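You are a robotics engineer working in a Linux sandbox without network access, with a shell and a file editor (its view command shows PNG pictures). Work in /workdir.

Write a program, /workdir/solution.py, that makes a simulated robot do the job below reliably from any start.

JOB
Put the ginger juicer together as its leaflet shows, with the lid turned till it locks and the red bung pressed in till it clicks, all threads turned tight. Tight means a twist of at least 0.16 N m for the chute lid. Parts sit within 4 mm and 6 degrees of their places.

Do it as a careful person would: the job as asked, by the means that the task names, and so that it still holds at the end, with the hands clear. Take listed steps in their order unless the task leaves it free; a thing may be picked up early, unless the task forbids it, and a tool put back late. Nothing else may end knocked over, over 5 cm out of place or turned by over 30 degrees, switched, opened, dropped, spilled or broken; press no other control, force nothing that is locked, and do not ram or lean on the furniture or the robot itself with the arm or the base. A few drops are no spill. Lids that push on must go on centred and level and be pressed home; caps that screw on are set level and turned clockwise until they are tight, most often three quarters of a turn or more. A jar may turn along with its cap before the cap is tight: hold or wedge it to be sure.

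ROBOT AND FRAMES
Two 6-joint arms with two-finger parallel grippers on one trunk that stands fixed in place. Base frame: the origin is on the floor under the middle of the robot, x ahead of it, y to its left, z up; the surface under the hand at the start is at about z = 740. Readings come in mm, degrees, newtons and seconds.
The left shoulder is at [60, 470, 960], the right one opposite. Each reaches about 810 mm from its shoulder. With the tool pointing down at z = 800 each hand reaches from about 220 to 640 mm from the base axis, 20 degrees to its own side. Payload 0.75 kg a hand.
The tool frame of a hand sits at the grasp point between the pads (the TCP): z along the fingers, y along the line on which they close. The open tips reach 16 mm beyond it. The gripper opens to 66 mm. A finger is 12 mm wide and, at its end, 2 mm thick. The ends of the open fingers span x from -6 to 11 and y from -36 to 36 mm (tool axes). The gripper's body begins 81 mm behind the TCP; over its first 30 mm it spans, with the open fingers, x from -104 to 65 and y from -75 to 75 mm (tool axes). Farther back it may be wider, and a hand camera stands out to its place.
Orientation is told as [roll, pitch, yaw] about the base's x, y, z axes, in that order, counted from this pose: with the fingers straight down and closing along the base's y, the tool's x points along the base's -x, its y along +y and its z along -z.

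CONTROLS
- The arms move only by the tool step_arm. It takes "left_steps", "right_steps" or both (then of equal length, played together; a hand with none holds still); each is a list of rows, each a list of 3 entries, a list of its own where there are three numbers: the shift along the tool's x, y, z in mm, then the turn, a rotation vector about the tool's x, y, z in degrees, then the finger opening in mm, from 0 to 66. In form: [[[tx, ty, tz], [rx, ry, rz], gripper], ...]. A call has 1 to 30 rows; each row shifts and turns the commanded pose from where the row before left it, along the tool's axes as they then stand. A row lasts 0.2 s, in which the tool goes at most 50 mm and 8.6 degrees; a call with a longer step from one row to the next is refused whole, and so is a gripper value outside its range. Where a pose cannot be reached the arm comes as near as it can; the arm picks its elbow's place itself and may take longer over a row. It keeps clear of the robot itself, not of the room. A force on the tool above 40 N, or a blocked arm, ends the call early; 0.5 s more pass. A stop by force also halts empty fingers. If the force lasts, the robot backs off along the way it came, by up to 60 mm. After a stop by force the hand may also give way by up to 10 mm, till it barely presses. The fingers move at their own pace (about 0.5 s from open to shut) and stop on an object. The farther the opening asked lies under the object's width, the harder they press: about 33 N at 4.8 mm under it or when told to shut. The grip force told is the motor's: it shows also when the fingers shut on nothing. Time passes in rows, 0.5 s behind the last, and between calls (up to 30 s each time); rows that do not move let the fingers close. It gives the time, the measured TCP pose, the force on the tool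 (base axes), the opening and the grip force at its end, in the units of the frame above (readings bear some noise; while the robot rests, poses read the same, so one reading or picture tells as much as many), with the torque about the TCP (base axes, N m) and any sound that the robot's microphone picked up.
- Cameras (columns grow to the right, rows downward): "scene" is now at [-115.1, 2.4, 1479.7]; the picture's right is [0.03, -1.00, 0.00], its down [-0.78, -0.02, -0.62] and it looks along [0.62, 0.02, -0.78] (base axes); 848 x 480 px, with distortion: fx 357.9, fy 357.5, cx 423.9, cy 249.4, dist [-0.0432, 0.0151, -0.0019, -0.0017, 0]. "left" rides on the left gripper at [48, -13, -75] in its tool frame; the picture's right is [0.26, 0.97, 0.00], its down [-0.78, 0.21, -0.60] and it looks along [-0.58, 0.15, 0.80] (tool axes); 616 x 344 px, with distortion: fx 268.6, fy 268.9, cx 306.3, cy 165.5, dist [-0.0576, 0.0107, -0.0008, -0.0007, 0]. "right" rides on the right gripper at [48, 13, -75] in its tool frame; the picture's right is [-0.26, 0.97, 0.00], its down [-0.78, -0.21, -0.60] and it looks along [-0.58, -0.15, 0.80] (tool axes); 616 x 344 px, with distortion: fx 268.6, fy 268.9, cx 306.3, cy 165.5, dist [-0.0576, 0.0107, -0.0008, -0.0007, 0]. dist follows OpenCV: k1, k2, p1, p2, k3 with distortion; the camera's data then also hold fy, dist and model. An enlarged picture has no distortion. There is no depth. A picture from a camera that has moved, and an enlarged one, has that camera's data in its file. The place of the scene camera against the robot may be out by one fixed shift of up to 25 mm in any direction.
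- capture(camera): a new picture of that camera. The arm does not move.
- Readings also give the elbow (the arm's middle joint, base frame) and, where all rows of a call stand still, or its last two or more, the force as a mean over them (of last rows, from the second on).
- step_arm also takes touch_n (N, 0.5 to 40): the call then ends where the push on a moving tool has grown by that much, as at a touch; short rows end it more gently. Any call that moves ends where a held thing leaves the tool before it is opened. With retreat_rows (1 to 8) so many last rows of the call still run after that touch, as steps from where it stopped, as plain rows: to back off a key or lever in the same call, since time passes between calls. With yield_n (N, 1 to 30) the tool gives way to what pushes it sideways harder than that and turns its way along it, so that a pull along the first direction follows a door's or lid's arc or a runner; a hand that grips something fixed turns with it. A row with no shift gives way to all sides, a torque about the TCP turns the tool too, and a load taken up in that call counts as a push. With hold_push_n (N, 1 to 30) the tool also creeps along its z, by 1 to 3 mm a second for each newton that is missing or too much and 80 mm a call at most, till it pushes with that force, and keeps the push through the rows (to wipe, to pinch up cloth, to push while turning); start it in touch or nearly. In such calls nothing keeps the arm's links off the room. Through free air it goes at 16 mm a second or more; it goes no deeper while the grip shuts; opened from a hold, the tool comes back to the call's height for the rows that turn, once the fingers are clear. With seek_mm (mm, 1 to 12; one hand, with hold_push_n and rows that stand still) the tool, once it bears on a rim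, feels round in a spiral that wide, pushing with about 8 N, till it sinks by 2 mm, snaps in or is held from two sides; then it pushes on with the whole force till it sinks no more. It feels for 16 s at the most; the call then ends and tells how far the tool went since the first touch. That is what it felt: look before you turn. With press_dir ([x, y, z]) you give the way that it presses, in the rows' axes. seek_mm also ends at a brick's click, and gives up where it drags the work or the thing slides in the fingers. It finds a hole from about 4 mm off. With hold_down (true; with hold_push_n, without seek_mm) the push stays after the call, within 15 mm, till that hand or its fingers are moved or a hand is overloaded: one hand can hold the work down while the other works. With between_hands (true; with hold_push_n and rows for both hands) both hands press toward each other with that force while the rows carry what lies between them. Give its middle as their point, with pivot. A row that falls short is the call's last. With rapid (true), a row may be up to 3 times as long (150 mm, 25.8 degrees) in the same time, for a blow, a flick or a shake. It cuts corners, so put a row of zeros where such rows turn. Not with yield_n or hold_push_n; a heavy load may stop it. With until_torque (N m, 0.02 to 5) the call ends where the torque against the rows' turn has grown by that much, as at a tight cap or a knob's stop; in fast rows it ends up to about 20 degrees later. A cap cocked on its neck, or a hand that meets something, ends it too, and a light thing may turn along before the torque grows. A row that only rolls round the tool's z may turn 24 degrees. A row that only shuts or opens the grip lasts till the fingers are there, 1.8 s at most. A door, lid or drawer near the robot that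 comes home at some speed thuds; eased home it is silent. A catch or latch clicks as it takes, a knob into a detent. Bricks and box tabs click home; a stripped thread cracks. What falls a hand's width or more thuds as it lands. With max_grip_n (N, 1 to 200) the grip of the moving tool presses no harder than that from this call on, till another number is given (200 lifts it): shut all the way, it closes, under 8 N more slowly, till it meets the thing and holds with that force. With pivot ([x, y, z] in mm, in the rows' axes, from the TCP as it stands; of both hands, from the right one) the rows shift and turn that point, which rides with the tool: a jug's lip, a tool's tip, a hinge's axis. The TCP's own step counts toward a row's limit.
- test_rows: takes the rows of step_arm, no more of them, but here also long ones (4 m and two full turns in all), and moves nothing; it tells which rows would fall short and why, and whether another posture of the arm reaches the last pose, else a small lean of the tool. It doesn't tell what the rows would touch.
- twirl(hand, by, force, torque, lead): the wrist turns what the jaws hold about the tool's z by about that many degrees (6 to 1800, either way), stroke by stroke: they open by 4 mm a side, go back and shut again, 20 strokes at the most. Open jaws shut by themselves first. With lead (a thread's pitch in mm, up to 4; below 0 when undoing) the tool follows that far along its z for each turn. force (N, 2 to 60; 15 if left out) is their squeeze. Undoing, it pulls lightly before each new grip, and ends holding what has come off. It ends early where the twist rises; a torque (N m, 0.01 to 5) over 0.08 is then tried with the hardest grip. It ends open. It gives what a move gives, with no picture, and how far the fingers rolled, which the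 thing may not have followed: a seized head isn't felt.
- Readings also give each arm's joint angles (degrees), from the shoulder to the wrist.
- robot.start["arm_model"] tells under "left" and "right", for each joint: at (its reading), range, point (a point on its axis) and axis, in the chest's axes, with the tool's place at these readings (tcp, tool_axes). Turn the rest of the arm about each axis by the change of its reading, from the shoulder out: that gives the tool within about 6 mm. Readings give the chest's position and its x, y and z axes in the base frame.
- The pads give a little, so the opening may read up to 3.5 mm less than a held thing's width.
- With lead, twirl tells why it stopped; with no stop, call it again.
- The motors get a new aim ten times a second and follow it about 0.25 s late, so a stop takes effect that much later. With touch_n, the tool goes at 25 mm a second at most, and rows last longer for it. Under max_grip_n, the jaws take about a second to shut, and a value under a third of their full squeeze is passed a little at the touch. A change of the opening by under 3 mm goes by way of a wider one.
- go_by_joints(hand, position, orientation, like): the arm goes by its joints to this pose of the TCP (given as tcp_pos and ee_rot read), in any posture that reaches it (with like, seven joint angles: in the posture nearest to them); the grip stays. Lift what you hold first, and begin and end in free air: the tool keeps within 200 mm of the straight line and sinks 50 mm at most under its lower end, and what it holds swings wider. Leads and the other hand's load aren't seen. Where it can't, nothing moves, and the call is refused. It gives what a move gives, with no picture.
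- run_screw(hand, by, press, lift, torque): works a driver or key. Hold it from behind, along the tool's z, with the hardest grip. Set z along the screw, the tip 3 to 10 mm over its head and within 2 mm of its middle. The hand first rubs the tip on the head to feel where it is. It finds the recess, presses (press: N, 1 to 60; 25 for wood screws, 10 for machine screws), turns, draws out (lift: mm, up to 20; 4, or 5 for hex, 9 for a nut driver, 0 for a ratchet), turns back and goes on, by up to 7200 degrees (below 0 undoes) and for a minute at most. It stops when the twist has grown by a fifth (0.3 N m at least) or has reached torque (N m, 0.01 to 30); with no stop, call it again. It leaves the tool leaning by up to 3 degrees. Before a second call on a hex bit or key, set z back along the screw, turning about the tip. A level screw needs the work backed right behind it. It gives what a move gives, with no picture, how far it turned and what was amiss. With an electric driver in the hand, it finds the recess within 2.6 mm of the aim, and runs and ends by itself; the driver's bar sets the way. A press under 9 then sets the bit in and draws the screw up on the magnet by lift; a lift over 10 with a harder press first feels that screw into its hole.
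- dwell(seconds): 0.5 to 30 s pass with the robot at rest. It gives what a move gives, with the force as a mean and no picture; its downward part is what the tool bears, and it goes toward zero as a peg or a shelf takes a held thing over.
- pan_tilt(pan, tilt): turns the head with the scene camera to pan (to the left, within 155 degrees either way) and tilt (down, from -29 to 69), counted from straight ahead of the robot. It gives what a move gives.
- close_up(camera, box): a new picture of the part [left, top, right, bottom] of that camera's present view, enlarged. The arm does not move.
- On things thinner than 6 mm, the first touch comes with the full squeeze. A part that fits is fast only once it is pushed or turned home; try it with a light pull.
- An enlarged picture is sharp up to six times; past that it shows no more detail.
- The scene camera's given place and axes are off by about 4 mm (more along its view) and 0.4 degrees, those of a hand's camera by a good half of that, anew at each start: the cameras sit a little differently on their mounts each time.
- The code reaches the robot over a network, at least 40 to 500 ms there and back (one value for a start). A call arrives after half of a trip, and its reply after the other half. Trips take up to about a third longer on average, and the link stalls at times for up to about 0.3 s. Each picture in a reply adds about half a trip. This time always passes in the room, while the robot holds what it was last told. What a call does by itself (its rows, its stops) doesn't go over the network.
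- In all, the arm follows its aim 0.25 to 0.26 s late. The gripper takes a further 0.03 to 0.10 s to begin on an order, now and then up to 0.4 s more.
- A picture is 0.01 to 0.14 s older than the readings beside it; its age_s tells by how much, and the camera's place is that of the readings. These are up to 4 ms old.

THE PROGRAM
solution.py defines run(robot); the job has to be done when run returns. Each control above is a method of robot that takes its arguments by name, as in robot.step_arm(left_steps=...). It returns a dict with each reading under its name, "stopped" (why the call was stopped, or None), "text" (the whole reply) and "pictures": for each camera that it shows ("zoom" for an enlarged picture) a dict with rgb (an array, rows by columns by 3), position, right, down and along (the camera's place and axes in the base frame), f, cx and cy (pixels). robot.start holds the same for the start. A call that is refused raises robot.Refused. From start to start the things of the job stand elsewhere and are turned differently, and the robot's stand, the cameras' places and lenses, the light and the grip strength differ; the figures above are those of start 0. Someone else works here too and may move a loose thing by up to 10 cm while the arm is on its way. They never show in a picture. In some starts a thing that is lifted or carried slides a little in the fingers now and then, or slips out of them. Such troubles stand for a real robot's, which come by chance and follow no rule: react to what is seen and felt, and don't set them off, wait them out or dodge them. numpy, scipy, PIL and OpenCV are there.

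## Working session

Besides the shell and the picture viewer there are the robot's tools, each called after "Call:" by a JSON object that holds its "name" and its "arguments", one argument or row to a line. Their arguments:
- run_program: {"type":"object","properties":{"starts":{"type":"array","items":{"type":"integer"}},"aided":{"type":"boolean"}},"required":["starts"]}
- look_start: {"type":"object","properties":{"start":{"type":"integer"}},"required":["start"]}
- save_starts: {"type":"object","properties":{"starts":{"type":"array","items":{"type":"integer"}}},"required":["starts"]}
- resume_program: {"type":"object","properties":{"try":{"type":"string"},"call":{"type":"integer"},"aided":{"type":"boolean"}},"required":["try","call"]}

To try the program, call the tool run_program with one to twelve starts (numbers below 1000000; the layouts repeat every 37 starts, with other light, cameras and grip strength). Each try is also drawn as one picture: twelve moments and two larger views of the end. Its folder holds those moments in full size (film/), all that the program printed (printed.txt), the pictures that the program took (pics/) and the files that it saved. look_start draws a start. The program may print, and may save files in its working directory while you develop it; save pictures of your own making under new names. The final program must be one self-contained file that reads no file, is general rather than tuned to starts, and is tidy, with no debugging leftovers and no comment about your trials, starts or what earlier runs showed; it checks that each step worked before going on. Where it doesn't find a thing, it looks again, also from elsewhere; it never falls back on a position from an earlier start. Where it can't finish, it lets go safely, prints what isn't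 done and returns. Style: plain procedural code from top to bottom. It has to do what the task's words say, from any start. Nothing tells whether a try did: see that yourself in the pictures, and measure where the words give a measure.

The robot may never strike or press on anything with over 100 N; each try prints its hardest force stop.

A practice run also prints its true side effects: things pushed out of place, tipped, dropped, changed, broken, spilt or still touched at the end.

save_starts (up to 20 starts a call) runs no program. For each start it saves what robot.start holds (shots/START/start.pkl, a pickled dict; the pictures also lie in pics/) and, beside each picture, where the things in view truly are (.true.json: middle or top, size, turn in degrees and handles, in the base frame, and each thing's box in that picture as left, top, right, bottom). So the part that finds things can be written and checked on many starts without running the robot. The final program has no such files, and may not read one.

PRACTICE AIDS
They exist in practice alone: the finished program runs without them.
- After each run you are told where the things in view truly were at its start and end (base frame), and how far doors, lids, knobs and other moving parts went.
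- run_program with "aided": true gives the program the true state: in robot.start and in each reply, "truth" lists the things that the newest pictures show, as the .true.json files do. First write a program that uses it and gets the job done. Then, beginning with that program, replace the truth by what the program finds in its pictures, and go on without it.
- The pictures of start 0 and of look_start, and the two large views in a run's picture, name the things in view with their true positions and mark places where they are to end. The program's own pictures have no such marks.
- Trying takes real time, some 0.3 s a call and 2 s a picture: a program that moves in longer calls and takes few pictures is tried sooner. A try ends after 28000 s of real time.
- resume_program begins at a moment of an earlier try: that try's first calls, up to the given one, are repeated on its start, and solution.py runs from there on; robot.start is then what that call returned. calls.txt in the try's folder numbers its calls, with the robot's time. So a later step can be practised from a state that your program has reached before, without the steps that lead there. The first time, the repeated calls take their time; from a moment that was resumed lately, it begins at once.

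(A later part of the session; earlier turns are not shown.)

```bash
cd /workdir; cat src/65_survey.py src/68_finding.py
```

```text
# ---------------------------------------------------------------- surveying the table

WORK_AREA = np.array([[190.0, -590.0, TABLE_Z], [790.0, 590.0, TABLE_Z + 110]])
MOSAIC_F = 1050.0
SURE = 0.68
YAWS = {'base': range(0, 360, 10), 'bowl': range(0, 360, 12), 'leaflet': range(-24, 25, 4), 'auger': range(0, 360, 90)}


def table_view(job):
    """One sharp view of the whole table, joined from enlarged pictures of the head's camera."""
    wide = job['scene']
    corners = np.stack(np.meshgrid(*WORK_AREA.T), -1).reshape(-1, 3)
    size = np.array(wide['image'].shape[1::-1])
    pixels = np.clip(project(wide, corners)[0], 0, size)
    low, high, tile = pixels.min(0), pixels.max(0), size / 3.0
    columns, rows = (np.linspace(a, b - t, int(np.ceil((b - a - 14) / (t - 14)))) for a, b, t in zip(low, high, tile))
    flat = dict(wide, f=np.full(2, MOSAIC_F), c=np.zeros(2), dist=np.zeros(5))
    pixels = project(flat, corners)[0]
    flat['c'], size = -pixels.min(0), np.ptp(pixels, axis=0).astype(int)
    total = np.zeros((size[1], size[0], 4), np.float32)
    for left, top in [(left, top) for top in rows for left in columns]:
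        reply = job['robot'].close_up(camera='scene', box=[left, top, left + tile[0], top + tile[1]])
        piece = view_of(reply['pictures']['zoom'])
        scale = flat['f'] / piece['f']
        placing = np.c_[np.diag(scale), flat['c'] - PIXEL_CENTRE - scale * (piece['c'] - PIXEL_CENTRE)]
        weight = np.outer(*[np.minimum(np.arange(n), np.arange(n)[::-1]).clip(0, 20) for n in piece['image'].shape[:2]])
        layers = np.dstack([piece['image'] * weight[..., None], weight]).astype(np.float32)
        total += cv2.warpAffine(layers, placing, tuple(size.tolist()))
    flat['image'] = total[..., :3] / np.maximum(total[..., 3:], 1e-3)
    flat['screens'] = [body for arm in job['arms'].values() for body in arm_bodies(arm)]
    return flat


def pixels_at(view, layer, points):
    """What a layer of the view holds where these points show, and whether they do show."""
    pixels, depth = project(view, points.reshape(-1, 3))
    shown = in_picture(view, pixels, depth)
    column, row = np.where(shown[:, None], pixels + 0.5, 0).astype(int).T
    return layer[row, column].reshape(points.shape[:-1] + layer.shape[2:]), shown.reshape(points.shape[:-1])


def ground_grid(pitch):
    axes = [np.arange(low, high, pitch) for low, high in WORK_AREA.T[:2]]
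    return np.stack(np.meshgrid(*axes, [BOARD_Z], indexing='ij'), -1)[:, :, 0]


def find_board(job, view):
    """Find the wooden board on the white table, and by its known size the height and lean of the head's camera."""
    grid, options = ground_grid(4.0), []
    middle = grid.mean((0, 1))
    inner, outer = (tuple(((BOARD_HALF + band) / 2).astype(int).tolist()) for band in (0, 24))
    for yaw in np.arange(-15, 15.1, 1.5):
        places = middle + (grid - middle) @ about_z(-yaw)
        colour = pixels_at(view, view['image'], places)[0] + 6
        warmth = np.log(colour[..., 0] / colour[..., 2])
        wood = (np.abs(warmth - np.percentile(warmth, 20) - 0.44) < 0.22).astype(np.float32)
        merit = 2 * cv2.boxFilter(wood, -1, inner, normalize=False) - 1.5 * cv2.boxFilter(wood, -1, outer, normalize=False)
        options.append((merit.max(), frame(places.reshape(-1, 3)[merit.argmax()] - 12 * UP, about_z(yaw - 90))))
    board, before = dict(shape=SHAPES['board'], T=max(options, key=lambda option: option[0])[1]), view['T']
    for mm, degrees in ((12, 1.0), (2, 0.3)):
        share = fit([view], [board], [freedom([view], view['T'][:3, 3], [0.01, 0.01, mm], [0.4, 0.4, 0.01]),
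                                      freedom([board], board['T'][:3, 3], [mm, mm, 0.01], [0.01, 0.01, degrees])], guesses=200)[0][0]
    if share < 0.4:
        raise Trouble('the board is not to be seen')
    job['things']['board'], job['scene shift'] = board, view['T'] @ inverse(before)
    job['scene']['T'] = view['T']


# Brightness, redness and yellowness of each material against the board's wood (logarithms), and how much they vary.
TONES = {'wood': ((-0.1, 0.04, 0.0), (0.3, 0.08, 0.09)), 'white': ((-0.02, -0.11, -0.24), (0.35, 0.07, 0.08)),
         'grey': ((-0.33, -0.09, -0.23), (0.22, 0.07, 0.08)), 'steel': ((-0.2, -0.07, -0.18), (0.4, 0.1, 0.12)),
         'clear': ((-0.29, -0.13, -0.24), (0.18, 0.07, 0.07)), 'mesh': ((-0.4, 0.0, -0.08), (0.25, 0.11, 0.16)),
         'dark': ((-1.35, -0.04, -0.18), (0.6, 0.13, 0.17)), 'green': ((-0.38, -0.6, 0.38), (0.5, 0.22, 0.22)),
         'red': ((-0.8, 0.8, -0.06), (0.4, 0.25, 0.17)), 'orange': ((-0.38, 0.38, 0.52), (0.35, 0.16, 0.3)),
         'brown': ((-0.9, 0.28, 0.17), (0.3, 0.13, 0.19))}
TONES['fork'] = TONES['dark']


def read_materials(job, view):
    """Add to a view, in per cent, how much each pixel looks like each material and like an edge of each direction."""
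    smooth = cv2.GaussianBlur(view['image'], (0, 0), 0.8) + 6
    grid = ground_grid(12.0).reshape(-1, 3)
    colour, shown = pixels_at(view, smooth, grid[ground_under(job, grid) == BOARD_Z])
    if shown.sum() < 20:
        raise Trouble('the board is not to be seen')
    colour = colour[shown]
    warmth = np.log(colour[:, 0] / colour[:, 2])
    wood = np.median(colour[colour[:, 1] * warmth.clip(0, 0.5) >= np.median(colour[:, 1] * warmth.clip(0, 0.5))], axis=0)
    tone = np.log(smooth / wood) @ np.float32([[0, 1, 0], [1, -1, 1], [0, 0, -1]])
    layers = view['layers'] = np.zeros(tone.shape[:2] + (len(TONES) + DIRECTIONS,), np.uint8)
    for k, (mean, spread) in enumerate(np.float32(list(TONES.values()))):
        layers[..., k] = 100 * np.exp(-0.5 * (((tone - mean) / spread) ** 2).sum(2)) + 0.5
    across, down = (cv2.Sobel(smooth, -1, *order, scale=0.25) for order in ((1, 0), (0, 1)))
    slopes = [np.linalg.norm(across * np.float32(np.cos(a)) + down * np.float32(np.sin(a)), axis=2)
              for a in np.arange(DIRECTIONS) * np.pi / DIRECTIONS]
    steepest = np.max(slopes, axis=0) + 1e-3
    power = np.maximum(steepest / np.sqrt(0.4 + smooth.mean(2) / 200) - 5, 0)
    for k, slope in enumerate(slopes, len(TONES)):
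        edge = power / (power + 14) * np.clip((slope / steepest - 0.75) / 0.2, 0, 1)
        layers[..., k] = 100 * cv2.GaussianBlur(cv2.dilate(edge, np.ones((3, 3))), (0, 0), 1.5) + 0.5


def covered_by(view, bodies):
    """Which pixels these bodies cover."""
    mask = np.zeros(view['image'].shape[:2], np.uint8)
    for body in bodies:
        for solid in body['shape']['solids']:
            pixels, depth = project(view, apply(body['T'], solid['skin'][:, :3]))
            if depth.min() > 20:
                cv2.fillConvexPoly(mask, cv2.convexHull(pixels.round().astype(np.int32)), 1)
    return mask > 0


def visible_skin(view, body, others, count):
    """Some surface points of a body that face the camera, and the layers of their materials."""
    T, form = body['T'], body['shape']
    chosen = np.random.default_rng(0).permutation(len(form['skin']))[:4 * count]
    skin = form['skin'][chosen]
    points = apply(T, skin[:, :3] + 0.3 * skin[:, 3:])
    keep = (unit(view['T'][:3, 3] - points) * (skin[:, 3:] @ T[:3, :3].T)).sum(1) > 0.3
    keep[keep] = in_picture(view, *project(view, points[keep]))
    opaque = dict(form, solids=[dict(solid, colour='grey') for solid in form['solids']])
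    keep[keep] = unhidden(view, points[keep], [dict(body, shape=opaque)] + others)
    return points[keep], np.array([list(TONES).index(colour) for colour in form['colours'][chosen][keep]], int)


def scan(view, layers, form, R, places):
    """How well a shape, turned by R, matches the view's layers at each of these nearby places."""
    anchor = places.mean(0)
    body = dict(shape=form, T=frame(anchor, R))
    edges, _, normals = edges_in(dict(view, screens=[]), body, most=260)
    skin, materials = visible_skin(view, body, [], 100)
    if min(len(edges), len(skin)) < 10:
        return np.zeros(len(places))
    points, kinds = np.vstack([skin, edges]), np.r_[materials, len(TONES) + direction_of(normals)]
    pixels = project(view, points)[0]
    moves = np.stack([project(view, points + 5 * e)[0] - project(view, points - 5 * e)[0] for e in np.eye(3)]) / 10
    column, row = (np.clip(pixels[:, k].astype(np.float32) + 0.5 + (places - anchor).astype(np.float32) @ moves[..., k].astype(np.float32),
                           0, layers.shape[1 - k] - 1).astype(np.int32) for k in (0, 1))
    values = layers.ravel()[(row * layers.shape[1] + column) * layers.shape[2] + kinds]
    return values @ np.r_[balanced(materials), balanced(kinds[len(skin):])] / 200


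def lying_poses(job, name, places, step=15):
    """The ways in which a part can lie or stand on its head: its turn, and its origin at each of the places."""
    points, tilts = SHAPES[name]['skin'][:, :3], np.arange(0, 181, 2)
    level = np.c_[places[:, :2], ground_under(job, places)]
    depths = np.array([((points - points.mean(0)) @ turn([tilt, 0, 0])[2]).min() for tilt in tilts])
    for tilt in tilts[(depths == maximum_filter(depths, 15)) & (tilts > 30)]:
        for yaw in range(0, 360, step) if tilt < 170 or name == 'bowl' else (0,):
            R = about_z(yaw) @ turn([tilt, 0, 0])
            yield R, level - (R @ SHAPES[name]['middle']) * [1, 1, 0] - (points @ R[2]).min() * UP


def standing_poses(job, name, places):
    """The ways in which a thing can stand on the board or the table, or lean from the one to the other."""
    points, board = SHAPES[name]['skin'][:, :3], job['things']['board']['T']
    foot = np.hypot(*points[points[:, 2] < 3, :2].T).max() * (name in PARTS)
    local = apply(inverse(board), places)[:, :2]
    beyond = local - np.clip(local, -BOARD_HALF + 6, BOARD_HALF - 6)
    gap, side = np.linalg.norm(beyond, axis=1) - 6, np.round(np.degrees(np.arctan2(*beyond.T[::-1])) / 45) % 8
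    level = np.c_[places[:, :2], np.where(gap < 1, BOARD_Z, TABLE_Z) + HOLDER_DEPTH * (name == 'bung')]
    for yaw in YAWS.get(name, (0,)):
        yield about_z(yaw), level[(gap < 1) | (gap > foot - 3)]
        for tilt in np.degrees(np.arcsin(np.minimum(12 / foot / np.array([1.1, 1.7]), 0.5))) if foot > 10 else ():
            for k in range(8):
                R = turn(np.cross(UP, board[:3, :3] @ heading(45 * k)) * tilt) @ about_z(yaw)
                leaning = places[(side == k) & (gap > -6) & (gap < foot + 4)]
                yield R, leaning * [1, 1, 0] + (TABLE_Z + foot * np.sin(np.radians(tilt))) * UP


def has_room(thing, others, slack):
    """Whether a thing neither lies inside another nor reaches through the leaflet."""
    points = surface([thing])[::5]
    near = [other for other in others
            if np.linalg.norm(middle_of(other) - middle_of(thing)) < other['shape']['reach'] + thing['shape']['reach']]
    return all(np.mean(gap_to(other['shape'], apply(inverse(other['T']), points))
                       < (2 if other['shape'] is SHAPES['leaflet'] else -slack)) <= 0.025 * slack for other in near)


def likely_poses(job, view, name, others, fallen, count=5):
    """The few resting poses in which a thing matches the view best."""
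    form, eye = SHAPES[name], view['T'][:3, 3]
    backdrop = [thing for thing in others if thing['shape'] is SHAPES['leaflet']]
    covered = covered_by(view, [thing for thing in others if thing['shape'] is not SHAPES['leaflet']] + view['screens'])
    covered[[0, -1]] = covered[:, [0, -1]] = True
    layers = np.where(covered[..., None], np.uint8(20), view['layers'])
    places = ground_grid(3.5 if form['reach'] < 80 else 7.0).reshape(-1, 3)
    middles = places + form['middle'][2] * UP * (not fallen) + form['middle'] * [1, 0, -0.6] * (name == 'leaflet')
    distance = np.linalg.norm(middles - eye, axis=1)
    keep = pixels_at(view, covered, middles)[1] & (places[:, 0] > DECK_X)
    keep[keep] = unhidden(view, middles[keep], backdrop)
    size = 2 * form['reach'] * view['f'][0] / np.median(distance[keep]) if keep.any() else 1
    colour = max(TONES, key=lambda colour: np.sum(form['colours'] == colour) * (0.01 if colour in ('white', 'mesh') else 1))
    area = cv2.boxFilter(view['layers'][..., list(TONES).index(colour)] * ~covered, cv2.CV_32F, (int(size) + 1,) * 2)
    keep &= pixels_at(view, area, middles)[0] > 10 * np.mean(form['colours'] == colour)
    found = []
    for R, origins in (lying_poses if fallen else standing_poses)(job, name, places[keep]):
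        cells = (origins[:, :2] // (0.17 * (eye[2] - BOARD_Z))) @ [1, 1000]
        for cell in np.unique(cells):
            scores = scan(view, layers, form, R, origins[cells == cell])
            found.append((scores.max(), frame(origins[cells == cell][scores.argmax()], R)))
    probes = form['skin'][::len(form['skin']) // 20, :3] * (1 if name in ('base', 'bowl', 'leaflet') else UP)
    chosen = []
    for score, T in sorted(found, key=lambda entry: -entry[0]):
        apart = [np.linalg.norm(apply(T, probes) - apply(other, probes), axis=1).max() for other in chosen]
        if min(apart, default=np.inf) > 0.35 * form['reach'] and has_room(dict(shape=form, T=T), others, 3):
            chosen.append(T)
            job.setdefault('scores', []).append(round(score, 2))  # dev
        if len(chosen) == count or score < 0.25:
            break
    return chosen


def likeness(view, thing, others):
    """From 0 to 1: how well the edges and colours in the view agree with a thing where it is thought to be."""
    share, count = support([view], [thing], others)[0]
    points, materials = visible_skin(view, thing, others + view['screens'], 500)
    met = pixels_at(view, view['layers'], points)[0][np.arange(len(points)), materials] / 100
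    numbers = np.bincount(materials, minlength=1)
    means = (np.bincount(materials, met, 1) + 1) / (numbers + 2)
    colour = np.exp(np.log(np.minimum(means / 0.5, 1)) @ numbers ** 0.25 / max((numbers ** 0.25).sum(), 1))
    return share * colour ** 0.6 * min(count / 40, 1)


def bring_to_rest(job, thing, eye):
    """Slide a thing along the line of sight till it just touches the board or the table."""
    board = job['things']['board']
    points = apply(thing['T'], np.vstack([thing['shape']['edges'][:, :3], thing['shape']['skin'][:, :3]]))
    points, ray = points[points[:, 2] < points[:, 2].min() + 16], unit(middle_of(thing) - eye)
    slides = np.arange(-20, 20, 0.5)
    gaps = np.array([min(gap_to(board['shape'], apply(inverse(board['T']), points + s * ray)).min(),
                         points[:, 2].min() + s * ray[2] - TABLE_Z) for s in slides])
    thing['T'] = raised(thing['T'], slides[np.argmin(np.abs(gaps) + 0.25 * np.abs(slides))], ray)


def refine(job, view, name, T, others):
    """A thing fitted to the view from a rough pose."""
    thing, flat = dict(shape=SHAPES[name], T=T), T[2, 2] > 0.9999
    spin = {'base': 5, 'bowl': 6, 'leaflet': 3, 'auger': 40}.get(name, 0.01)
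    if flat:
        mm = 2 + thing['shape']['reach'] / 60
        fit([view], [thing], [freedom([thing], T[:3, 3], [mm, mm, 0.01], [0.01, 0.01, spin])], others, 40)
        return thing
    for mm, degrees in ((3, 6), (1, 2)):
        fit([view], [thing], [freedom([thing], middle_of(thing), mm, [degrees, degrees, spin], thing['T'][:3, :3])], others, 40)
        bring_to_rest(job, thing, view['T'][:3, 3])
    return thing


def on_the_juicer(job, view, name, others):
    """Candidates for a part that has left the hand, and may have stayed on its seat or on the way down to it."""
    if name not in job['lifted'] or PARTS[name]['into'] not in ['base'] + job['mounted']:
        return []
    candidates = [dict(shape=SHAPES[name], T=raised(seat_of(job, name), height) @ frame(R=about_z(spin)))
                  for height in range(0, PARTS[name]['entry'] + 4, 9) for spin in ((0, 180) if name == 'auger' else (0,))]
    for thing in candidates:
        fit([view], [thing], [freedom([thing], middle_of(thing), [1.5, 1.5, 3], [4, 4, 60 if name == 'auger' else 0.01])], others, 60)
    return candidates


def merit_of(job, view, name, thing):
    others = others_than(job, name)
    return likeness(view, thing, others) if has_room(thing, others, 2) else 0.0


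def search(job, view, names):
    """Search a view for things, first standing and then lying, and note those that are there."""
    things, candidates = job['things'], []
    for fallen in (False, True):
        for name in [name for name in names if name not in things and (name in PARTS or not fallen)]:
            t0 = time.time()  # dev
            others = others_than(job, name)
            own = [refine(job, view, name, T, others) for T in likely_poses(job, view, name, others, fallen)]
            own += [] if fallen else on_the_juicer(job, view, name, others)
            merits = [merit_of(job, view, name, thing) for thing in own]
            candidates += [(name, thing) for thing, merit in zip(own, merits) if merit > 0.3]
            job.setdefault('cands', []).extend((name, m, t['T'], time.time() - t0) for t, m in zip(own, merits))  # dev
            if not fallen and max(merits, default=0) > (0.3 if name == 'leaflet' else SURE):
                things[name] = own[np.argmax(merits)]
    while candidates:
        merits = [merit_of(job, view, name, thing) * (name not in things) for name, thing in candidates]
        name, thing = candidates[np.argmax(merits)]
        if max(merits) < 0.55:
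            break
        things[name] = dict(thing, doubtful=max(merits) < SURE)


# ---------------------------------------------------------------- keeping track of where things are

SEARCH_ORDER = ('base', 'leaflet', 'bowl', 'lid', 'pulp cup', 'strainer', 'juice cup', 'pusher', 'cage', 'auger', 'bung',
                'sieve', 'hopper')


def loose_parts(job):
    held = [arm['held'] for arm in job['arms'].values()]
    return [name for name in PARTS if name in job['things'] and name not in job['mounted'] + held]


def forget(job, name):
    """Forget where a part was, so that it is searched for anew."""
    job['things'].pop(name, None)
    if name == 'bung' and name not in job['lifted']:
        job['things'].pop('holder', None)
    for record in (job['mounted'], job['fastened']):
        if name in record:
            record.remove(name)
    for arm in job['arms'].values():
        if arm['held'] == name:
            arm['held'] = None


def add_holder(job):
    """A bung that stands upright is in its holder."""
    things = job['things']
    if 'bung' in loose_parts(job) and things['bung']['T'][2, 2] > 0.9 and 'bung' not in job['lifted']:
        things['holder'] = dict(shape=SHAPES['holder'], T=things['bung']['T'] @ frame(-HOLDER_DEPTH * UP))


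def follow_juicer(job, view):
    """Find the base, with all that is mounted on it, anew in a view."""
    juicer = [job['things'][name] for name in carried_by(job, 'base')]
    riding = [inverse(juicer[0]['T']) @ body['T'] for body in juicer]
    others = [thing for thing in others_than(job, None) if not any(thing is body for body in juicer)]

    def tried_at(T):
        for body, on_base in zip(juicer, riding):
            body['T'] = T @ on_base
        return fit([view], juicer, [play(job, 'base', 2.5)], others, 60)[0][0], juicer[0]['T']

    tries = [tried_at(juicer[0]['T'])]
    if tries[0][0] < 0.65:
        tries += [tried_at(refine(job, view, 'base', T, others)['T']) for T in likely_poses(job, view, 'base', others, False)]
        tried_at(max(tries, key=lambda entry: entry[0])[1])
    say('juicer', [round(t[0], 2) for t in tries])  # dev


def has_gone(job, view, name):
    """Whether a view clearly shows that a part is not where it was."""
    thing, others = job['things'][name], others_than(job, name)
    share, count = support([view], [thing], others)[0]
    if name in job['mounted']:
        return count > 60 and share < 0.3
    return count > 30 and likeness(view, thing, others) < 0.5


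def survey(job):
    """Look over the table from the head: keep what still is where it was, and search for the rest."""
    things = job['things']
    view = table_view(job)
    if 'board' in things:
        fit([view], [things['board']], [play(job, 'board', 10.0)], others_than(job, None), 200)
    else:
        find_board(job, view)
    read_materials(job, view)
    if 'base' in things:
        follow_juicer(job, view)
    for name in loose_parts(job) + job['mounted']:
        if has_gone(job, view, name):
            say('gone', name)  # dev
            forget(job, name)
    search(job, view, SEARCH_ORDER)
    add_holder(job)
    report_survey(job, view)  # dev
    if 'base' not in things:
        raise Trouble('the base is not to be seen')


def shows(view, places, bodies):
    pixels, depth = project(view, places)
    shown = in_picture(view, pixels, depth, 0.15 * view['f'][0])
    shown[shown] = unhidden(view, places[shown], bodies)
    return shown


def vantage(job, arm, places):
    """The joints from which a hand's camera, well above all things, sees these places best; its worth, and which it sees."""
    bodies = others_than(job, arm['held'])
    height = 90 + max(surface([body])[:, 2].max() for body in bodies if body['shape'] is not SHAPES['leaflet'])
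    tree, options = obstacles(job, arm['held']), []
    for x, y in itertools.product(range(280, 641, 90), range(-450, 451, 100)):
        for azimuth, tilt in itertools.product(range(0, 360, 45), (-10, 15, 40)):
            T = frame([x, y, max(height, 990)], about_z(azimuth) @ about_y(tilt) @ TOOL_DOWN)
            q = joints_to(arm, T, -8)
            if q is not None:
                view = dict(arm['views'][0], T=T @ arm['camera'])
                worth = np.minimum(350 / np.linalg.norm(places - view['T'][:3, 3], axis=1), 1) ** 3
                options.append((worth @ shows(view, places, []), q, T, view, worth))
    best = (0.0, None, None)
    for hope, q, T, view, worth in sorted(options, key=lambda option: -option[0]):
        if hope > best[0] and clearance(job, tree, apply(T, np.vstack(hand_points(WIDEST))), 60.0) >= 60:
            shown = shows(view, places, bodies + finger_bodies(T, WIDEST, FINGER_SCREENS))
            best = max(best, (worth @ shown, q, shown & (worth > 0.3)), key=lambda option: option[0])
    return best


def take_bearings(job, arm):
    """Learn from pictures of the table, taken high above it, how far a hand truly is from where it reads."""
    park(job, other_arm(job, arm))
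    marks = [job['things'][name] for name in ['base'] + loose_parts(job)]
    places = np.vstack([surface([mark])[::60] + 8 * UP for mark in marks])
    for attempt in range(4):
        if arm['oriented']:
            return
        arm['error'], arm['doubt'] = np.zeros(30), np.diag(ERROR_PRIOR ** 2)
        arm['opening'] = arm['opening'] if arm['held'] else WIDEST
        chosen = places[np.random.default_rng(attempt).random(len(places)) < 0.5 ** attempt]
        travel(job, arm, vantage(job, arm, chosen)[1])
        arm['oriented'] = well_seen(look(job, arm), 'all', 0.62)
    if not arm['oriented']:
        raise Trouble('the %s hand does not find its bearings' % arm['hand'])


def hunt(job, name):
    """Look with the hands' cameras for a part: where it seemed to be, where the head does not see, and then everywhere."""
    seemed = [(surface([job['things'].pop(name)])[::30] + 8 * UP, 1)] if name in job['things'] else []
    places = ground_grid(20.0).reshape(-1, 3) + 14 * UP
    tree = obstacles(job, None)
    places = places[(tree.query(places)[0] > 14) & (places[:, 0] > DECK_X)]
    hidden = ~shows(job['scene'], places, others_than(job, None))
    behind = ~unhidden(job['scene'], places, [job['things'][n] for n in ('leaflet',) if n in job['things']])
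    for wanted, looks in seemed + [(places[hidden & ~behind], 3), (places[~behind], 3)]:
        for _ in range(looks):
            options = [(vantage(job, arm, wanted), arm) for arm in job['arms'].values()] if len(wanted) else []
            if not options or max(option[0][0] for option in options) < 1:
                break
            (_, q, shown), arm = max(options, key=lambda option: option[0][0])
            wanted = wanted[~shown]
            park(job, other_arm(job, arm))
            take_bearings(job, arm)
            travel(job, arm, q)
            if well_seen(look(job, arm), 'all', 0.45):
                read_materials(job, arm['views'][0])
                search(job, arm['views'][0], [name])
                report_survey(job, arm['views'][0])  # dev
            if name in job['things']:
                return add_holder(job)
    raise Trouble('the %s is nowhere to be seen' % name)
```

```bash
cd /workdir; cat src/70_planning.py src/80_handling.py
```

```text
# ---------------------------------------------------------------- choosing grasps

TILTS = (-78, -68, -62, -57, -50, -40, -30, -15, 0, 12, 22, 30, 37, 44, 50, 57, 68, 80)
AZIMUTHS = range(0, 360, 15)


def grasp_on(grip, azimuth, tilt):
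    """The tool's pose in a part's frame; a positive tilt brings the hand's camera over the part."""
    radius, height, _, end = grip
    R = about_z(azimuth) @ about_y(tilt) @ TOOL_DOWN
    along_wall = -(tilt + 6) ** 3 / 20000 if radius else 0
    return frame([0, 0, height], np.diag([1, end, end])) @ frame(about_z(azimuth) @ [along_wall, radius, 0] - R @ PAD, R)


def opening_for(grip, letting_go=False):
    return min(WIDEST, grip[2] + (9 if letting_go else 20))


@functools.cache
def grasps_of(name):
    """All ways to hold a part, by grip, tilt and azimuth: the grips, the tool's poses, and what speaks against each."""
    grips = [(side * grip[0],) + grip[1:] for grip in PARTS[name]['grips'] for side in ((-1, 1) if grip[0] else (1,))]
    poses = np.array([[[grasp_on(grip, azimuth, tilt) for azimuth in AZIMUTHS] for tilt in TILTS] for grip in grips])
    costs = np.full(poses.shape[:3], np.inf)
    for g, t, a in np.ndindex(costs.shape):
        pinched, tilt = grips[g][0] != 0, TILTS[t]
        if a and name != 'bowl':
            costs[g, t, a] = costs[g, t, 0]
        elif abs(tilt) < 60 or not pinched:
            if gap_to(SHAPES[name], apply(poses[g, t, a], hand_points(opening_for(grips[g]))[1])).min() > 5:
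                costs[g, t, a] = ((tilt - 30) / 40) ** 2 + (tilt / 60) ** 4 + pinched * (1.5 * (grips[0][0] == 0) + (tilt / 48) ** 6)
    return grips, poses, costs


def way_out(T):
    """The direction nearest to straight up in which the fingers slide off what lies between them."""
    return unit(UP - T[2, 1] * T[:3, 1])


def stance(job, arm, tree, T, width, retreat, least=2.5):
    """What speaks against having the fingers at T and drawing them back from there, and the joints for T."""
    q = joints_to(arm, T)
    high = None if q is None else joints_to(arm, raised(T, 1, retreat))
    if high is None or np.abs(high - q).max() > 40:
        return np.inf, np.zeros(6)
    ends, body = hand_points(width)
    tips = clearance(job, tree, apply(T, ends), 12.0)
    rest = clearance(job, tree, np.vstack([apply(T, body), forearm_points(arm['hand'], q)]), 30.0) if tips > least else 0
    if rest < 7:
        return np.inf, q
    spare = np.min([q - JOINT_LOW, JOINT_HIGH - q, high - JOINT_LOW, JOINT_HIGH - high], axis=0)
    cramp = (np.maximum(1 - spare / [20, 8, 22, 30, 20, 10], 0) ** 2).sum()
    return 2.5 * cramp + 2 * (1 - tips / 12) ** 2 + 4 * (1 - rest / 30) ** 2 + 0.3 * abs(q[3]) / 90, q


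def stances(job, arm, tree, name, T, rise=45, letting_go=False):
    """For all ways to hold a part that is at T: the cost of the arm's stance, and its joints."""
    grips, poses, own = grasps_of(name)
    costs, joints, tools = np.full(own.shape, np.inf), np.zeros(own.shape + (6,)), T @ poses
    wrists = tools[..., :3, 3] - HAND_LENGTH * tools[..., :3, 2] - SHOULDER[arm['hand']]
    hopeful = (tools[..., 2, 2] < -0.15) & (np.abs(tools[..., 2, 1]) < 0.6) & (np.linalg.norm(wrists, axis=-1) < 630)
    for g, t, a in np.argwhere(hopeful & (own < np.inf)):
        tool = tools[g, t, a]
        cost, joints[g, t, a] = stance(job, arm, tree, tool, opening_for(grips[g], letting_go), rise * way_out(tool))
        costs[g, t, a] = cost + 3 * tool[2, 1] ** 2
    return costs, joints


def swing_cost(turned):
    return (turned[..., 3] / 140) ** 4 + (turned[..., 5] / 200) ** 4


def best_move(arm, name, taking, leaving):
    """The best pairing of a stance for taking a part with one for leaving it. All parts but the bowl are round."""
    grips, poses, own = grasps_of(name)
    costs = (own + taking[0])[..., None] + leaving[0][:, :, None, :] + swing_cost(taking[1][:, :, :, None] - leaving[1][:, :, None, :])
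    if name == 'bowl':
        costs = costs + np.where(np.eye(len(AZIMUTHS)), 0, np.inf)
    g, t, a, _ = np.unravel_index(costs.argmin(), costs.shape)
    return dict(cost=costs.min(), arm=arm, grip=grips[g], grasp=poses[g, t, a])


def seat_of(job, name):
    """Where a part belongs now: on the axis of the part that takes it; the auger also has to meet the shaft."""
    base, into = job['things']['base']['T'], PARTS[name]['into']
    T = base @ frame(PARTS[name]['seat'])
    if name == 'bung':
        T[:3, 3] = apply(job['things'][into]['T'], PARTS[name]['seat'] - PARTS[into]['seat'])
    elif into != 'base':
        axis = job['things'][into]['T']
        mouth = apply(axis, [0, 0, T[2, 3] + PARTS[name]['entry'] - axis[2, 3]])[:2]
        T[:2, 3] += (mouth - T[:2, 3]) * (0.4 if name == 'auger' else 1)
    return T


def rise_from_seat(name):
    return PARTS[name]['entry'] + 18 - PARTS[name]['fall']


def free_spots(job, name, lying, count):
    """Poses on the board, between the arms, in which a part can be left to be taken anew; the best come first."""
    board, form = job['things']['board']['T'], SHAPES[name]
    grid = np.stack(np.meshgrid(*[np.arange(-half + 30, half - 29, 12) for half in BOARD_HALF], [12.0]), -1)
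    places = apply(board, grid.reshape(-1, 3))
    others = cKDTree(surface(others_than(job, name))[:, :2])
    farthest = np.max([np.linalg.norm((places - at)[:, :2], axis=1) for at in SHOULDER.values()], axis=0)
    standing = [(about_z(yaw), places) for yaw in (range(0, 360, 45) if name == 'bowl' else (0,))]
    spots = []
    for R, origins in lying_poses(job, name, places, 30) if lying else standing:
        points = form['skin'][:, :3] @ R.T
        rim, foot = (p[ConvexHull(p[:, :2], qhull_options='QJ').vertices] for p in (points, points[points[:, 2] < points[:, 2].min() + 6]))
        rim = np.vstack([rim[::1 + len(rim) // 24], points[::len(points) // 12]])
        room = others.query((origins[:, None] + rim)[..., :2], distance_upper_bound=60)[0].min(1)
        on_board = (np.abs(apply(inverse(board), origins[:, None] + foot)[..., :2]) < BOARD_HALF - 6).all((1, 2))
        merit = np.where(on_board & (room > 14), 2.5 * np.minimum(room, 50) - np.maximum(farthest, 560), -np.inf)
        for rank in range(count):
            if merit.max() > -np.inf:
                spots.append((merit.max() - 100 * rank, frame(origins[merit.argmax()], R)))
                merit[np.linalg.norm(places - places[merit.argmax()], axis=1) < 55] = -np.inf
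    return [T for _, T in sorted(spots, key=lambda spot: -spot[0])]


def plan_move(job, name, to_seat):
    """The next move for a part: to its seat, or to a spot from which it gets there more easily."""
    arms, tree, T = job['arms'].values(), obstacles(job, name), job['things'][name]['T']
    seat = raised(seat_of(job, name), PARTS[name]['fall'])
    goals = [([stances(job, arm, tree, name, seat, rise_from_seat(name), True) for arm in arms], None, 0.0)]

    def cheapest(here, goals):
        moves = [dict(best_move(arm, name, *pair), spot=spot, onward=onward)
                 for there, spot, onward in goals for arm, *pair in zip(arms, here, there)]
        moves = [dict(move, cost=move['cost'] * (1 if move['spot'] is None else 0.5) + move['onward']) for move in moves]
        return min(moves, key=lambda move: move['cost'])

    taking = [stances(job, arm, tree, name, T) for arm in arms]
    best, enough = cheapest(taking, goals) if to_seat else dict(cost=np.inf), 4.5
    for lying in (False, True) if T[2, 2] < 0.7 else (False,):
        for spot in free_spots(job, name, lying, 3 if lying or name == 'bowl' else 6):
            if best['cost'] < enough:
                break
            there = [stances(job, arm, tree, name, spot) for arm in arms]
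            goal = (there, spot, cheapest(there, goals if lying else goals[:1])['cost'] + 2.0)
            best, enough = min(best, cheapest(taking, [goal]), key=lambda move: move['cost']), enough + 0.2
            if not lying and goal[2] < np.inf:
                goals.append(goal)
    if best['cost'] == np.inf:
        raise Trouble('no hand can take the %s to its place' % name)
    return best


def best_spin(job, arm, T, rise, spins=range(0, 360, 6)):
    """The turn of the held part about its own axis with which it is best left at T, and its cost."""
    tree, options = obstacles(job, arm['held']), []
    for spin in (0,) if arm['held'] == 'bowl' else spins:
        tool = T @ frame(R=about_z(spin)) @ arm['grasp']
        cost, q = stance(job, arm, tree, tool, opening_for(arm['grip'], True), rise * way_out(tool), 1.0)
        options.append((cost + 3 * tool[2, 1] ** 2 + swing_cost(q - arm['q']), spin))
    return min(options)


# ---------------------------------------------------------------- taking and placing

def depth_of(thing, tool, grip, out):
    """How far the fingers have to draw back from a grasp to be clear of the part."""
    points = surface([thing])
    aside = np.linalg.norm(np.cross(points - apply(tool, PAD), out), axis=1)
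    near = points[aside < aside.min() + grip[2] / 2 + 14]
    return max((near @ out).max() - (apply(tool, hand_points(opening_for(grip))[0]) @ out).min(), 0.0)


def hover(job, arm, T, out, heights):
    """Travel to the first of these heights over T that the arm reaches; it is the way back from there on."""
    for height in heights:
        q = joints_to(arm, raised(T, height, out), 4)
        if q is not None:
            travel(job, arm, q)
            arm['exit'] = raised(T, height, out)
            return
    raise Trouble('a pose is out of reach')


def withdraw(job, arm):
    """Draw the hand back the way it came in."""
    T, arm['exit'] = arm['exit'], None
    if T is not None:
        glide(job, arm, T, 7)


def lose(job, name, why):
    if name in PARTS:
        forget(job, name)
    raise Trouble('the %s %s' % (name, why))


def sight(job, arm, name):
    """Look at a part that is to be taken. Tells whether it lies as it was thought to."""
    thing = job['things'][name]
    before, fallen = thing['T'], thing['T'][2, 2] < 0.7
    seen = look(job, arm, middle_of(thing) if fallen else None, **{name: 2.0})
    if well_seen(seen, 'all', 0.45) and (fallen or not well_seen(seen, name, 0.7)):
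        flipped = thing['T'] @ frame(2 * thing['shape']['middle'] * UP, np.diag([1, -1, -1]))
        if refit(job, arm['views'], name, [thing['T'], flipped] if fallen else [before], 3.5, 7) > 0.6:
            seen = look(job, arm, **{name: 1.0})
    if not well_seen(seen, name, 0.6):
        arm['oriented'] = well_seen(seen, 'all', 0.3)
        lose(job, name, 'is not where it was')
    for other in loose_parts(job):
        if other in seen and seen[other][0] < 0.3 and seen[other][1] > 60:
            lose(job, other, 'is not where it was')
    return angle_between(before[:3, 2], thing['T'][:3, 2]) < 25


def is_empty(arm):
    return arm['width'] < max(0.5 * arm['grip'][2] - 5, 0.3)


def check_hold(job, arm, from_head=None, **loose):
    """Look, and make sure that the part still is between the pads."""
    name = arm['held']
    seen = look(job, arm, from_head, **loose)
    pads = [PAD + [x, side * arm['width'] / 2, z] for x in (-4, 4) for side in (-1, 1) for z in (-8, 0, 4)]
    gap = gap_to(SHAPES[name], apply(arm['grasp'], pads)).min()
    if not well_seen(seen, name, 0.5) or gap > 3.5 or is_empty(arm):
        say('hold', gap, arm['width'], seen.get(name))  # dev
        lose(job, name, 'is not in the hand')
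    return seen


def approach(job, name, move):
    """Bring the open hand over a thing, as for the planned grasp."""
    arm, thing, grip = move['arm'], job['things'][name], move['grip']
    park(job, other_arm(job, arm))
    take_bearings(job, arm)
    tool = thing['T'] @ move['grasp']
    depth = depth_of(thing, tool, grip, way_out(tool))
    arm['opening'] = opening_for(grip)
    hover(job, arm, tool, way_out(tool), [depth + 28, depth + 18, depth + 9])


def seize(job, name, move):
    """Lower the fingers round a thing and shut them."""
    arm, thing, grip, grasp = move['arm'], job['things'][name], move['grip'], move['grasp']
    out = way_out(thing['T'] @ grasp)
    depth = depth_of(thing, thing['T'] @ grasp, grip, out)
    settle(job, arm, raised(thing['T'] @ grasp, depth + 5, out), within=2.0)
    if not well_seen(look(job, arm, **{name: 0.7}), name):
        lose(job, name, 'is not where it was')
    tool = thing['T'] @ grasp
    arm['exit'] = raised(tool, depth + 9, out)
    settle(job, arm, raised(tool, depth + 3, out), within=1.0 if arm['opening'] == WIDEST else 1.6)
    glide(job, arm, tool, 5)
    for _ in range(3):
        if 1.8 < np.linalg.norm(miss(arm, tool, PAD)) < 9:
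            nudge(job, arm, tool)
    say('take miss', miss(arm, tool, PAD))  # dev
    if miss(arm, tool, PAD) @ out > 5:
        raise Trouble('the fingers do not get round the %s' % name)
    held = inverse(thing['T']) @ true_pose(arm)
    arm['grip'], arm['grasp'] = grip, held @ frame([0, apply(inverse(held), grasp[:3, 3])[1], 0])
    set_fingers(job, arm, 0)
    say('width', arm['width'])  # dev
    if is_empty(arm):
        lose(job, name, 'is not between the fingers')


def lift(job, arm, name):
    """Lift a part that the fingers are shut on, clear of what it stands on or in."""
    on_juicer = np.linalg.norm((job['things'][name]['T'] - seat_of(job, name))[:2, 3]) < 15
    rises = [PARTS[name]['entry'] + more for more in (18, 8)] if on_juicer else [30, 20, 12]
    rise = next((rise for rise in rises if joints_to(arm, raised(true_pose(arm), rise), 4) is not None), rises[-1])
    arm['held'], arm['exit'] = name, None
    job['lifted'].add(name)
    glide(job, arm, raised(true_pose(arm), rise), 6)
    check_hold(job, arm)


def choose_place(job, arm, to_seat, spot):
    """Where the held part is to be left, as it now sits in the hand: as planned if that can be done, else on a free spot.

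    None stands for its seat.
    """
    name = arm['held']
    if spot is not None and best_spin(job, arm, spot, 30)[0] < np.inf:
        return spot
    if to_seat and best_spin(job, arm, raised(seat_of(job, name), PARTS[name]['fall']), rise_from_seat(name))[0] < np.inf:
        return None
    for lying in (False, True):
        options = [(best_spin(job, arm, T, 30, range(0, 360, 15))[0], T) for T in free_spots(job, name, lying, 6)]
        if options and min(cost for cost, _ in options) < np.inf:
            return min(options, key=lambda option: option[0])[1]
    raise Trouble('there is no place to leave the %s' % name)


def hand_for(arm, T, height):
    """Where the hand is when the part that it holds is so high over T."""
    return raised(T @ arm['grasp'], height)


def foot_of(arm):
    return inverse(arm['grasp'])[:3, 3]


def too_high(arm, T, height):
    return miss(arm, hand_for(arm, T, height), foot_of(arm))[2]


def line_up(job, arm, place, entry, fall, loose):
    """Bring the held part over its place and start it into what takes it. Tells whether it went in."""
    hover(job, arm, hand_for(arm, place(), entry), UP, [20, 13, 7])
    for height in (entry + 7, entry + 3):
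        seen = check_hold(job, arm, apply(place(), entry * UP) if loose else None, **loose)
        if loose and (seen['all'][0] < 0.5 or (seen['base'][0] < 0.4 and seen['base'][1] > 150)):
            arm['oriented'] = seen['all'][0] > 0.5
            raise Trouble('the juicer is not where it was')
        settle(job, arm, hand_for(arm, place(), height), foot_of(arm), within=2.0 if height > entry + 5 or not loose else 0.9)
        say('hover miss', miss(arm, hand_for(arm, place(), height), foot_of(arm)))  # dev
    arm['exit'] = hand_for(arm, place(), entry + 10)
    if entry - fall < 15:
        return True
    glide(job, arm, hand_for(arm, place(), entry - 9), 4)
    look(job, arm)
    say('entry miss', miss(arm, hand_for(arm, place(), entry - 9), foot_of(arm)))  # dev
    return too_high(arm, place(), entry - 9) < 7.5


def set_down(job, arm, T, fall):
    """Lower the held part till it is as near to T as it is let fall. Tells whether it got there."""
    if too_high(arm, T, fall) > 7:
        glide(job, arm, hand_for(arm, T, fall), 4)
    for beyond in (0.5, 2.0, 4.0):
        if 0.7 + 0.4 * fall < too_high(arm, T, fall) < 16 - 4 * beyond:
            nudge(job, arm, hand_for(arm, T, fall - beyond), False)
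    look(job, arm)
    say('seat miss', arm['held'], miss(arm, hand_for(arm, T, fall), foot_of(arm)))  # dev
    return too_high(arm, T, fall) < 3.5 + 0.1 * fall


def turn_onto_shaft(job, arm, T):
    """Turn the auger over the end of the hexagon shaft, a third of a side at a time, till it goes down.

    Gives the turn at which it did, or None.
    """
    spin, spins, fall = 0, [-40, -20, 20, 40], PARTS['auger']['fall']
    while spins:
        glide(job, arm, hand_for(arm, T @ frame(R=about_z(spin)), SHAFT_END + 5), 4)
        cost, spin = best_spin(job, arm, raised(T, fall), 30, spins)
        if cost == np.inf:
            break
        turned = T @ frame(R=about_z(spin))
        glide(job, arm, hand_for(arm, turned, SHAFT_END + 5))
        arm['exit'] = hand_for(arm, turned, PARTS['auger']['entry'] + 5)
        check_hold(job, arm)
        settle(job, arm, hand_for(arm, turned, SHAFT_END + 3), foot_of(arm), within=1.3)
        if set_down(job, arm, turned, fall):
            return spin
        spins = [other for other in spins if (other - spin) % 60]


def let_go(job, arm, T):
    """Open the fingers and draw them off the part, which is to come to rest at T."""
    name, tool = arm['held'], true_pose(arm)
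    thing, out = job['things'][name], way_out(tool)
    released, thing['T'], arm['held'] = thing['T'], T, None
    set_fingers(job, arm, opening_for(arm['grip'], True))
    depth = depth_of(dict(thing, T=released), tool, arm['grip'], out)
    rise = next((depth + more for more in (22, 14) if joints_to(arm, raised(tool, depth + more, out), 4) is not None), depth + 6)
    arm['exit'] = raised(tool, rise, out)
    withdraw(job, arm)
    return released


def is_seated(job, name):
    T, seat = job['things'][name]['T'], seat_of(job, name)
    off = apply(inverse(seat), T[:3, 3])
    if np.linalg.norm(off) < 30: say('seated?', name, off, angle_between(T[:3, 2], UP))  # dev
    return (np.hypot(*off[:2]) < 3.8 and -3 - PARTS[name]['sinks'] < off[2] < 2.8
            and angle_between(T[:3, 2], UP) < (9 if name == 'bung' else 4.5))


def put(job, arm, to_seat, spot=None):
    """Set the held part on its seat, or on a spot of the board, let go and see how it has come to rest."""
    name = arm['held']
    info, spot = PARTS[name], choose_place(job, arm, to_seat, spot)
    entry, fall, rise = (info['entry'], info['fall'], rise_from_seat(name)) if spot is None else (0, 0, 30)
    loose = under(name) if spot is None else {}
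    spins = range(0, 360, 5)

    def place():
        return (seat_of(job, name) if spot is None else spot) @ frame(R=about_z(spin))

    for attempt in range(3):
        spin = 0
        cost, spin = best_spin(job, arm, raised(place(), fall), rise, spins)
        if cost == np.inf:
            raise Trouble('the hand cannot bring the %s to its place' % name)
        if line_up(job, arm, place, entry, fall, loose):
            further = 0 if set_down(job, arm, place(), fall) else None
            if further is None and name == 'auger' and spot is None:
                further = turn_onto_shaft(job, arm, place())
            if further is not None:
                spin += further
                break
        withdraw(job, arm)
        spins = [other for other in spins if abs(other - spin) > 5]
    else:
        raise Trouble('the %s does not go down' % name)
    rest = place()
    released = let_go(job, arm, rest)
    job['mounted'] += [name] * (spot is None)
    look(job, arm, middle_of(job['things'][name]), **{name: 1.0}, **loose)
    share = refit(job, arm['views'], name, [job['things'][name]['T'], released], *((1.0, 1.5) if spot is None else (2.5, 4)))
    if share < 0.5:
        lose(job, name, 'has not stayed where it was put')
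    if spot is None and not is_seated(job, name):
        job['mounted'].remove(name)


def move_part(job, name, to_seat=True):
    """One move of a part towards its seat; onto it only if that is asked for."""
    for arm in job['arms'].values():
        if arm['held']:
            take_bearings(job, arm)
            return put(job, arm, to_seat and arm['held'] == name)
    if name not in job['things']:
        hunt(job, name)
    move = plan_move(job, name, to_seat)
    report_plan(job, name, move)  # dev
    arm = move['arm']
    approach(job, name, move)
    if not sight(job, arm, name):
        withdraw(job, arm)
    elif is_seated(job, name):
        job['mounted'].append(name)
        withdraw(job, arm)
    else:
        seize(job, name, move)
        lift(job, arm, name)
        put(job, arm, to_seat, move['spot'])
```

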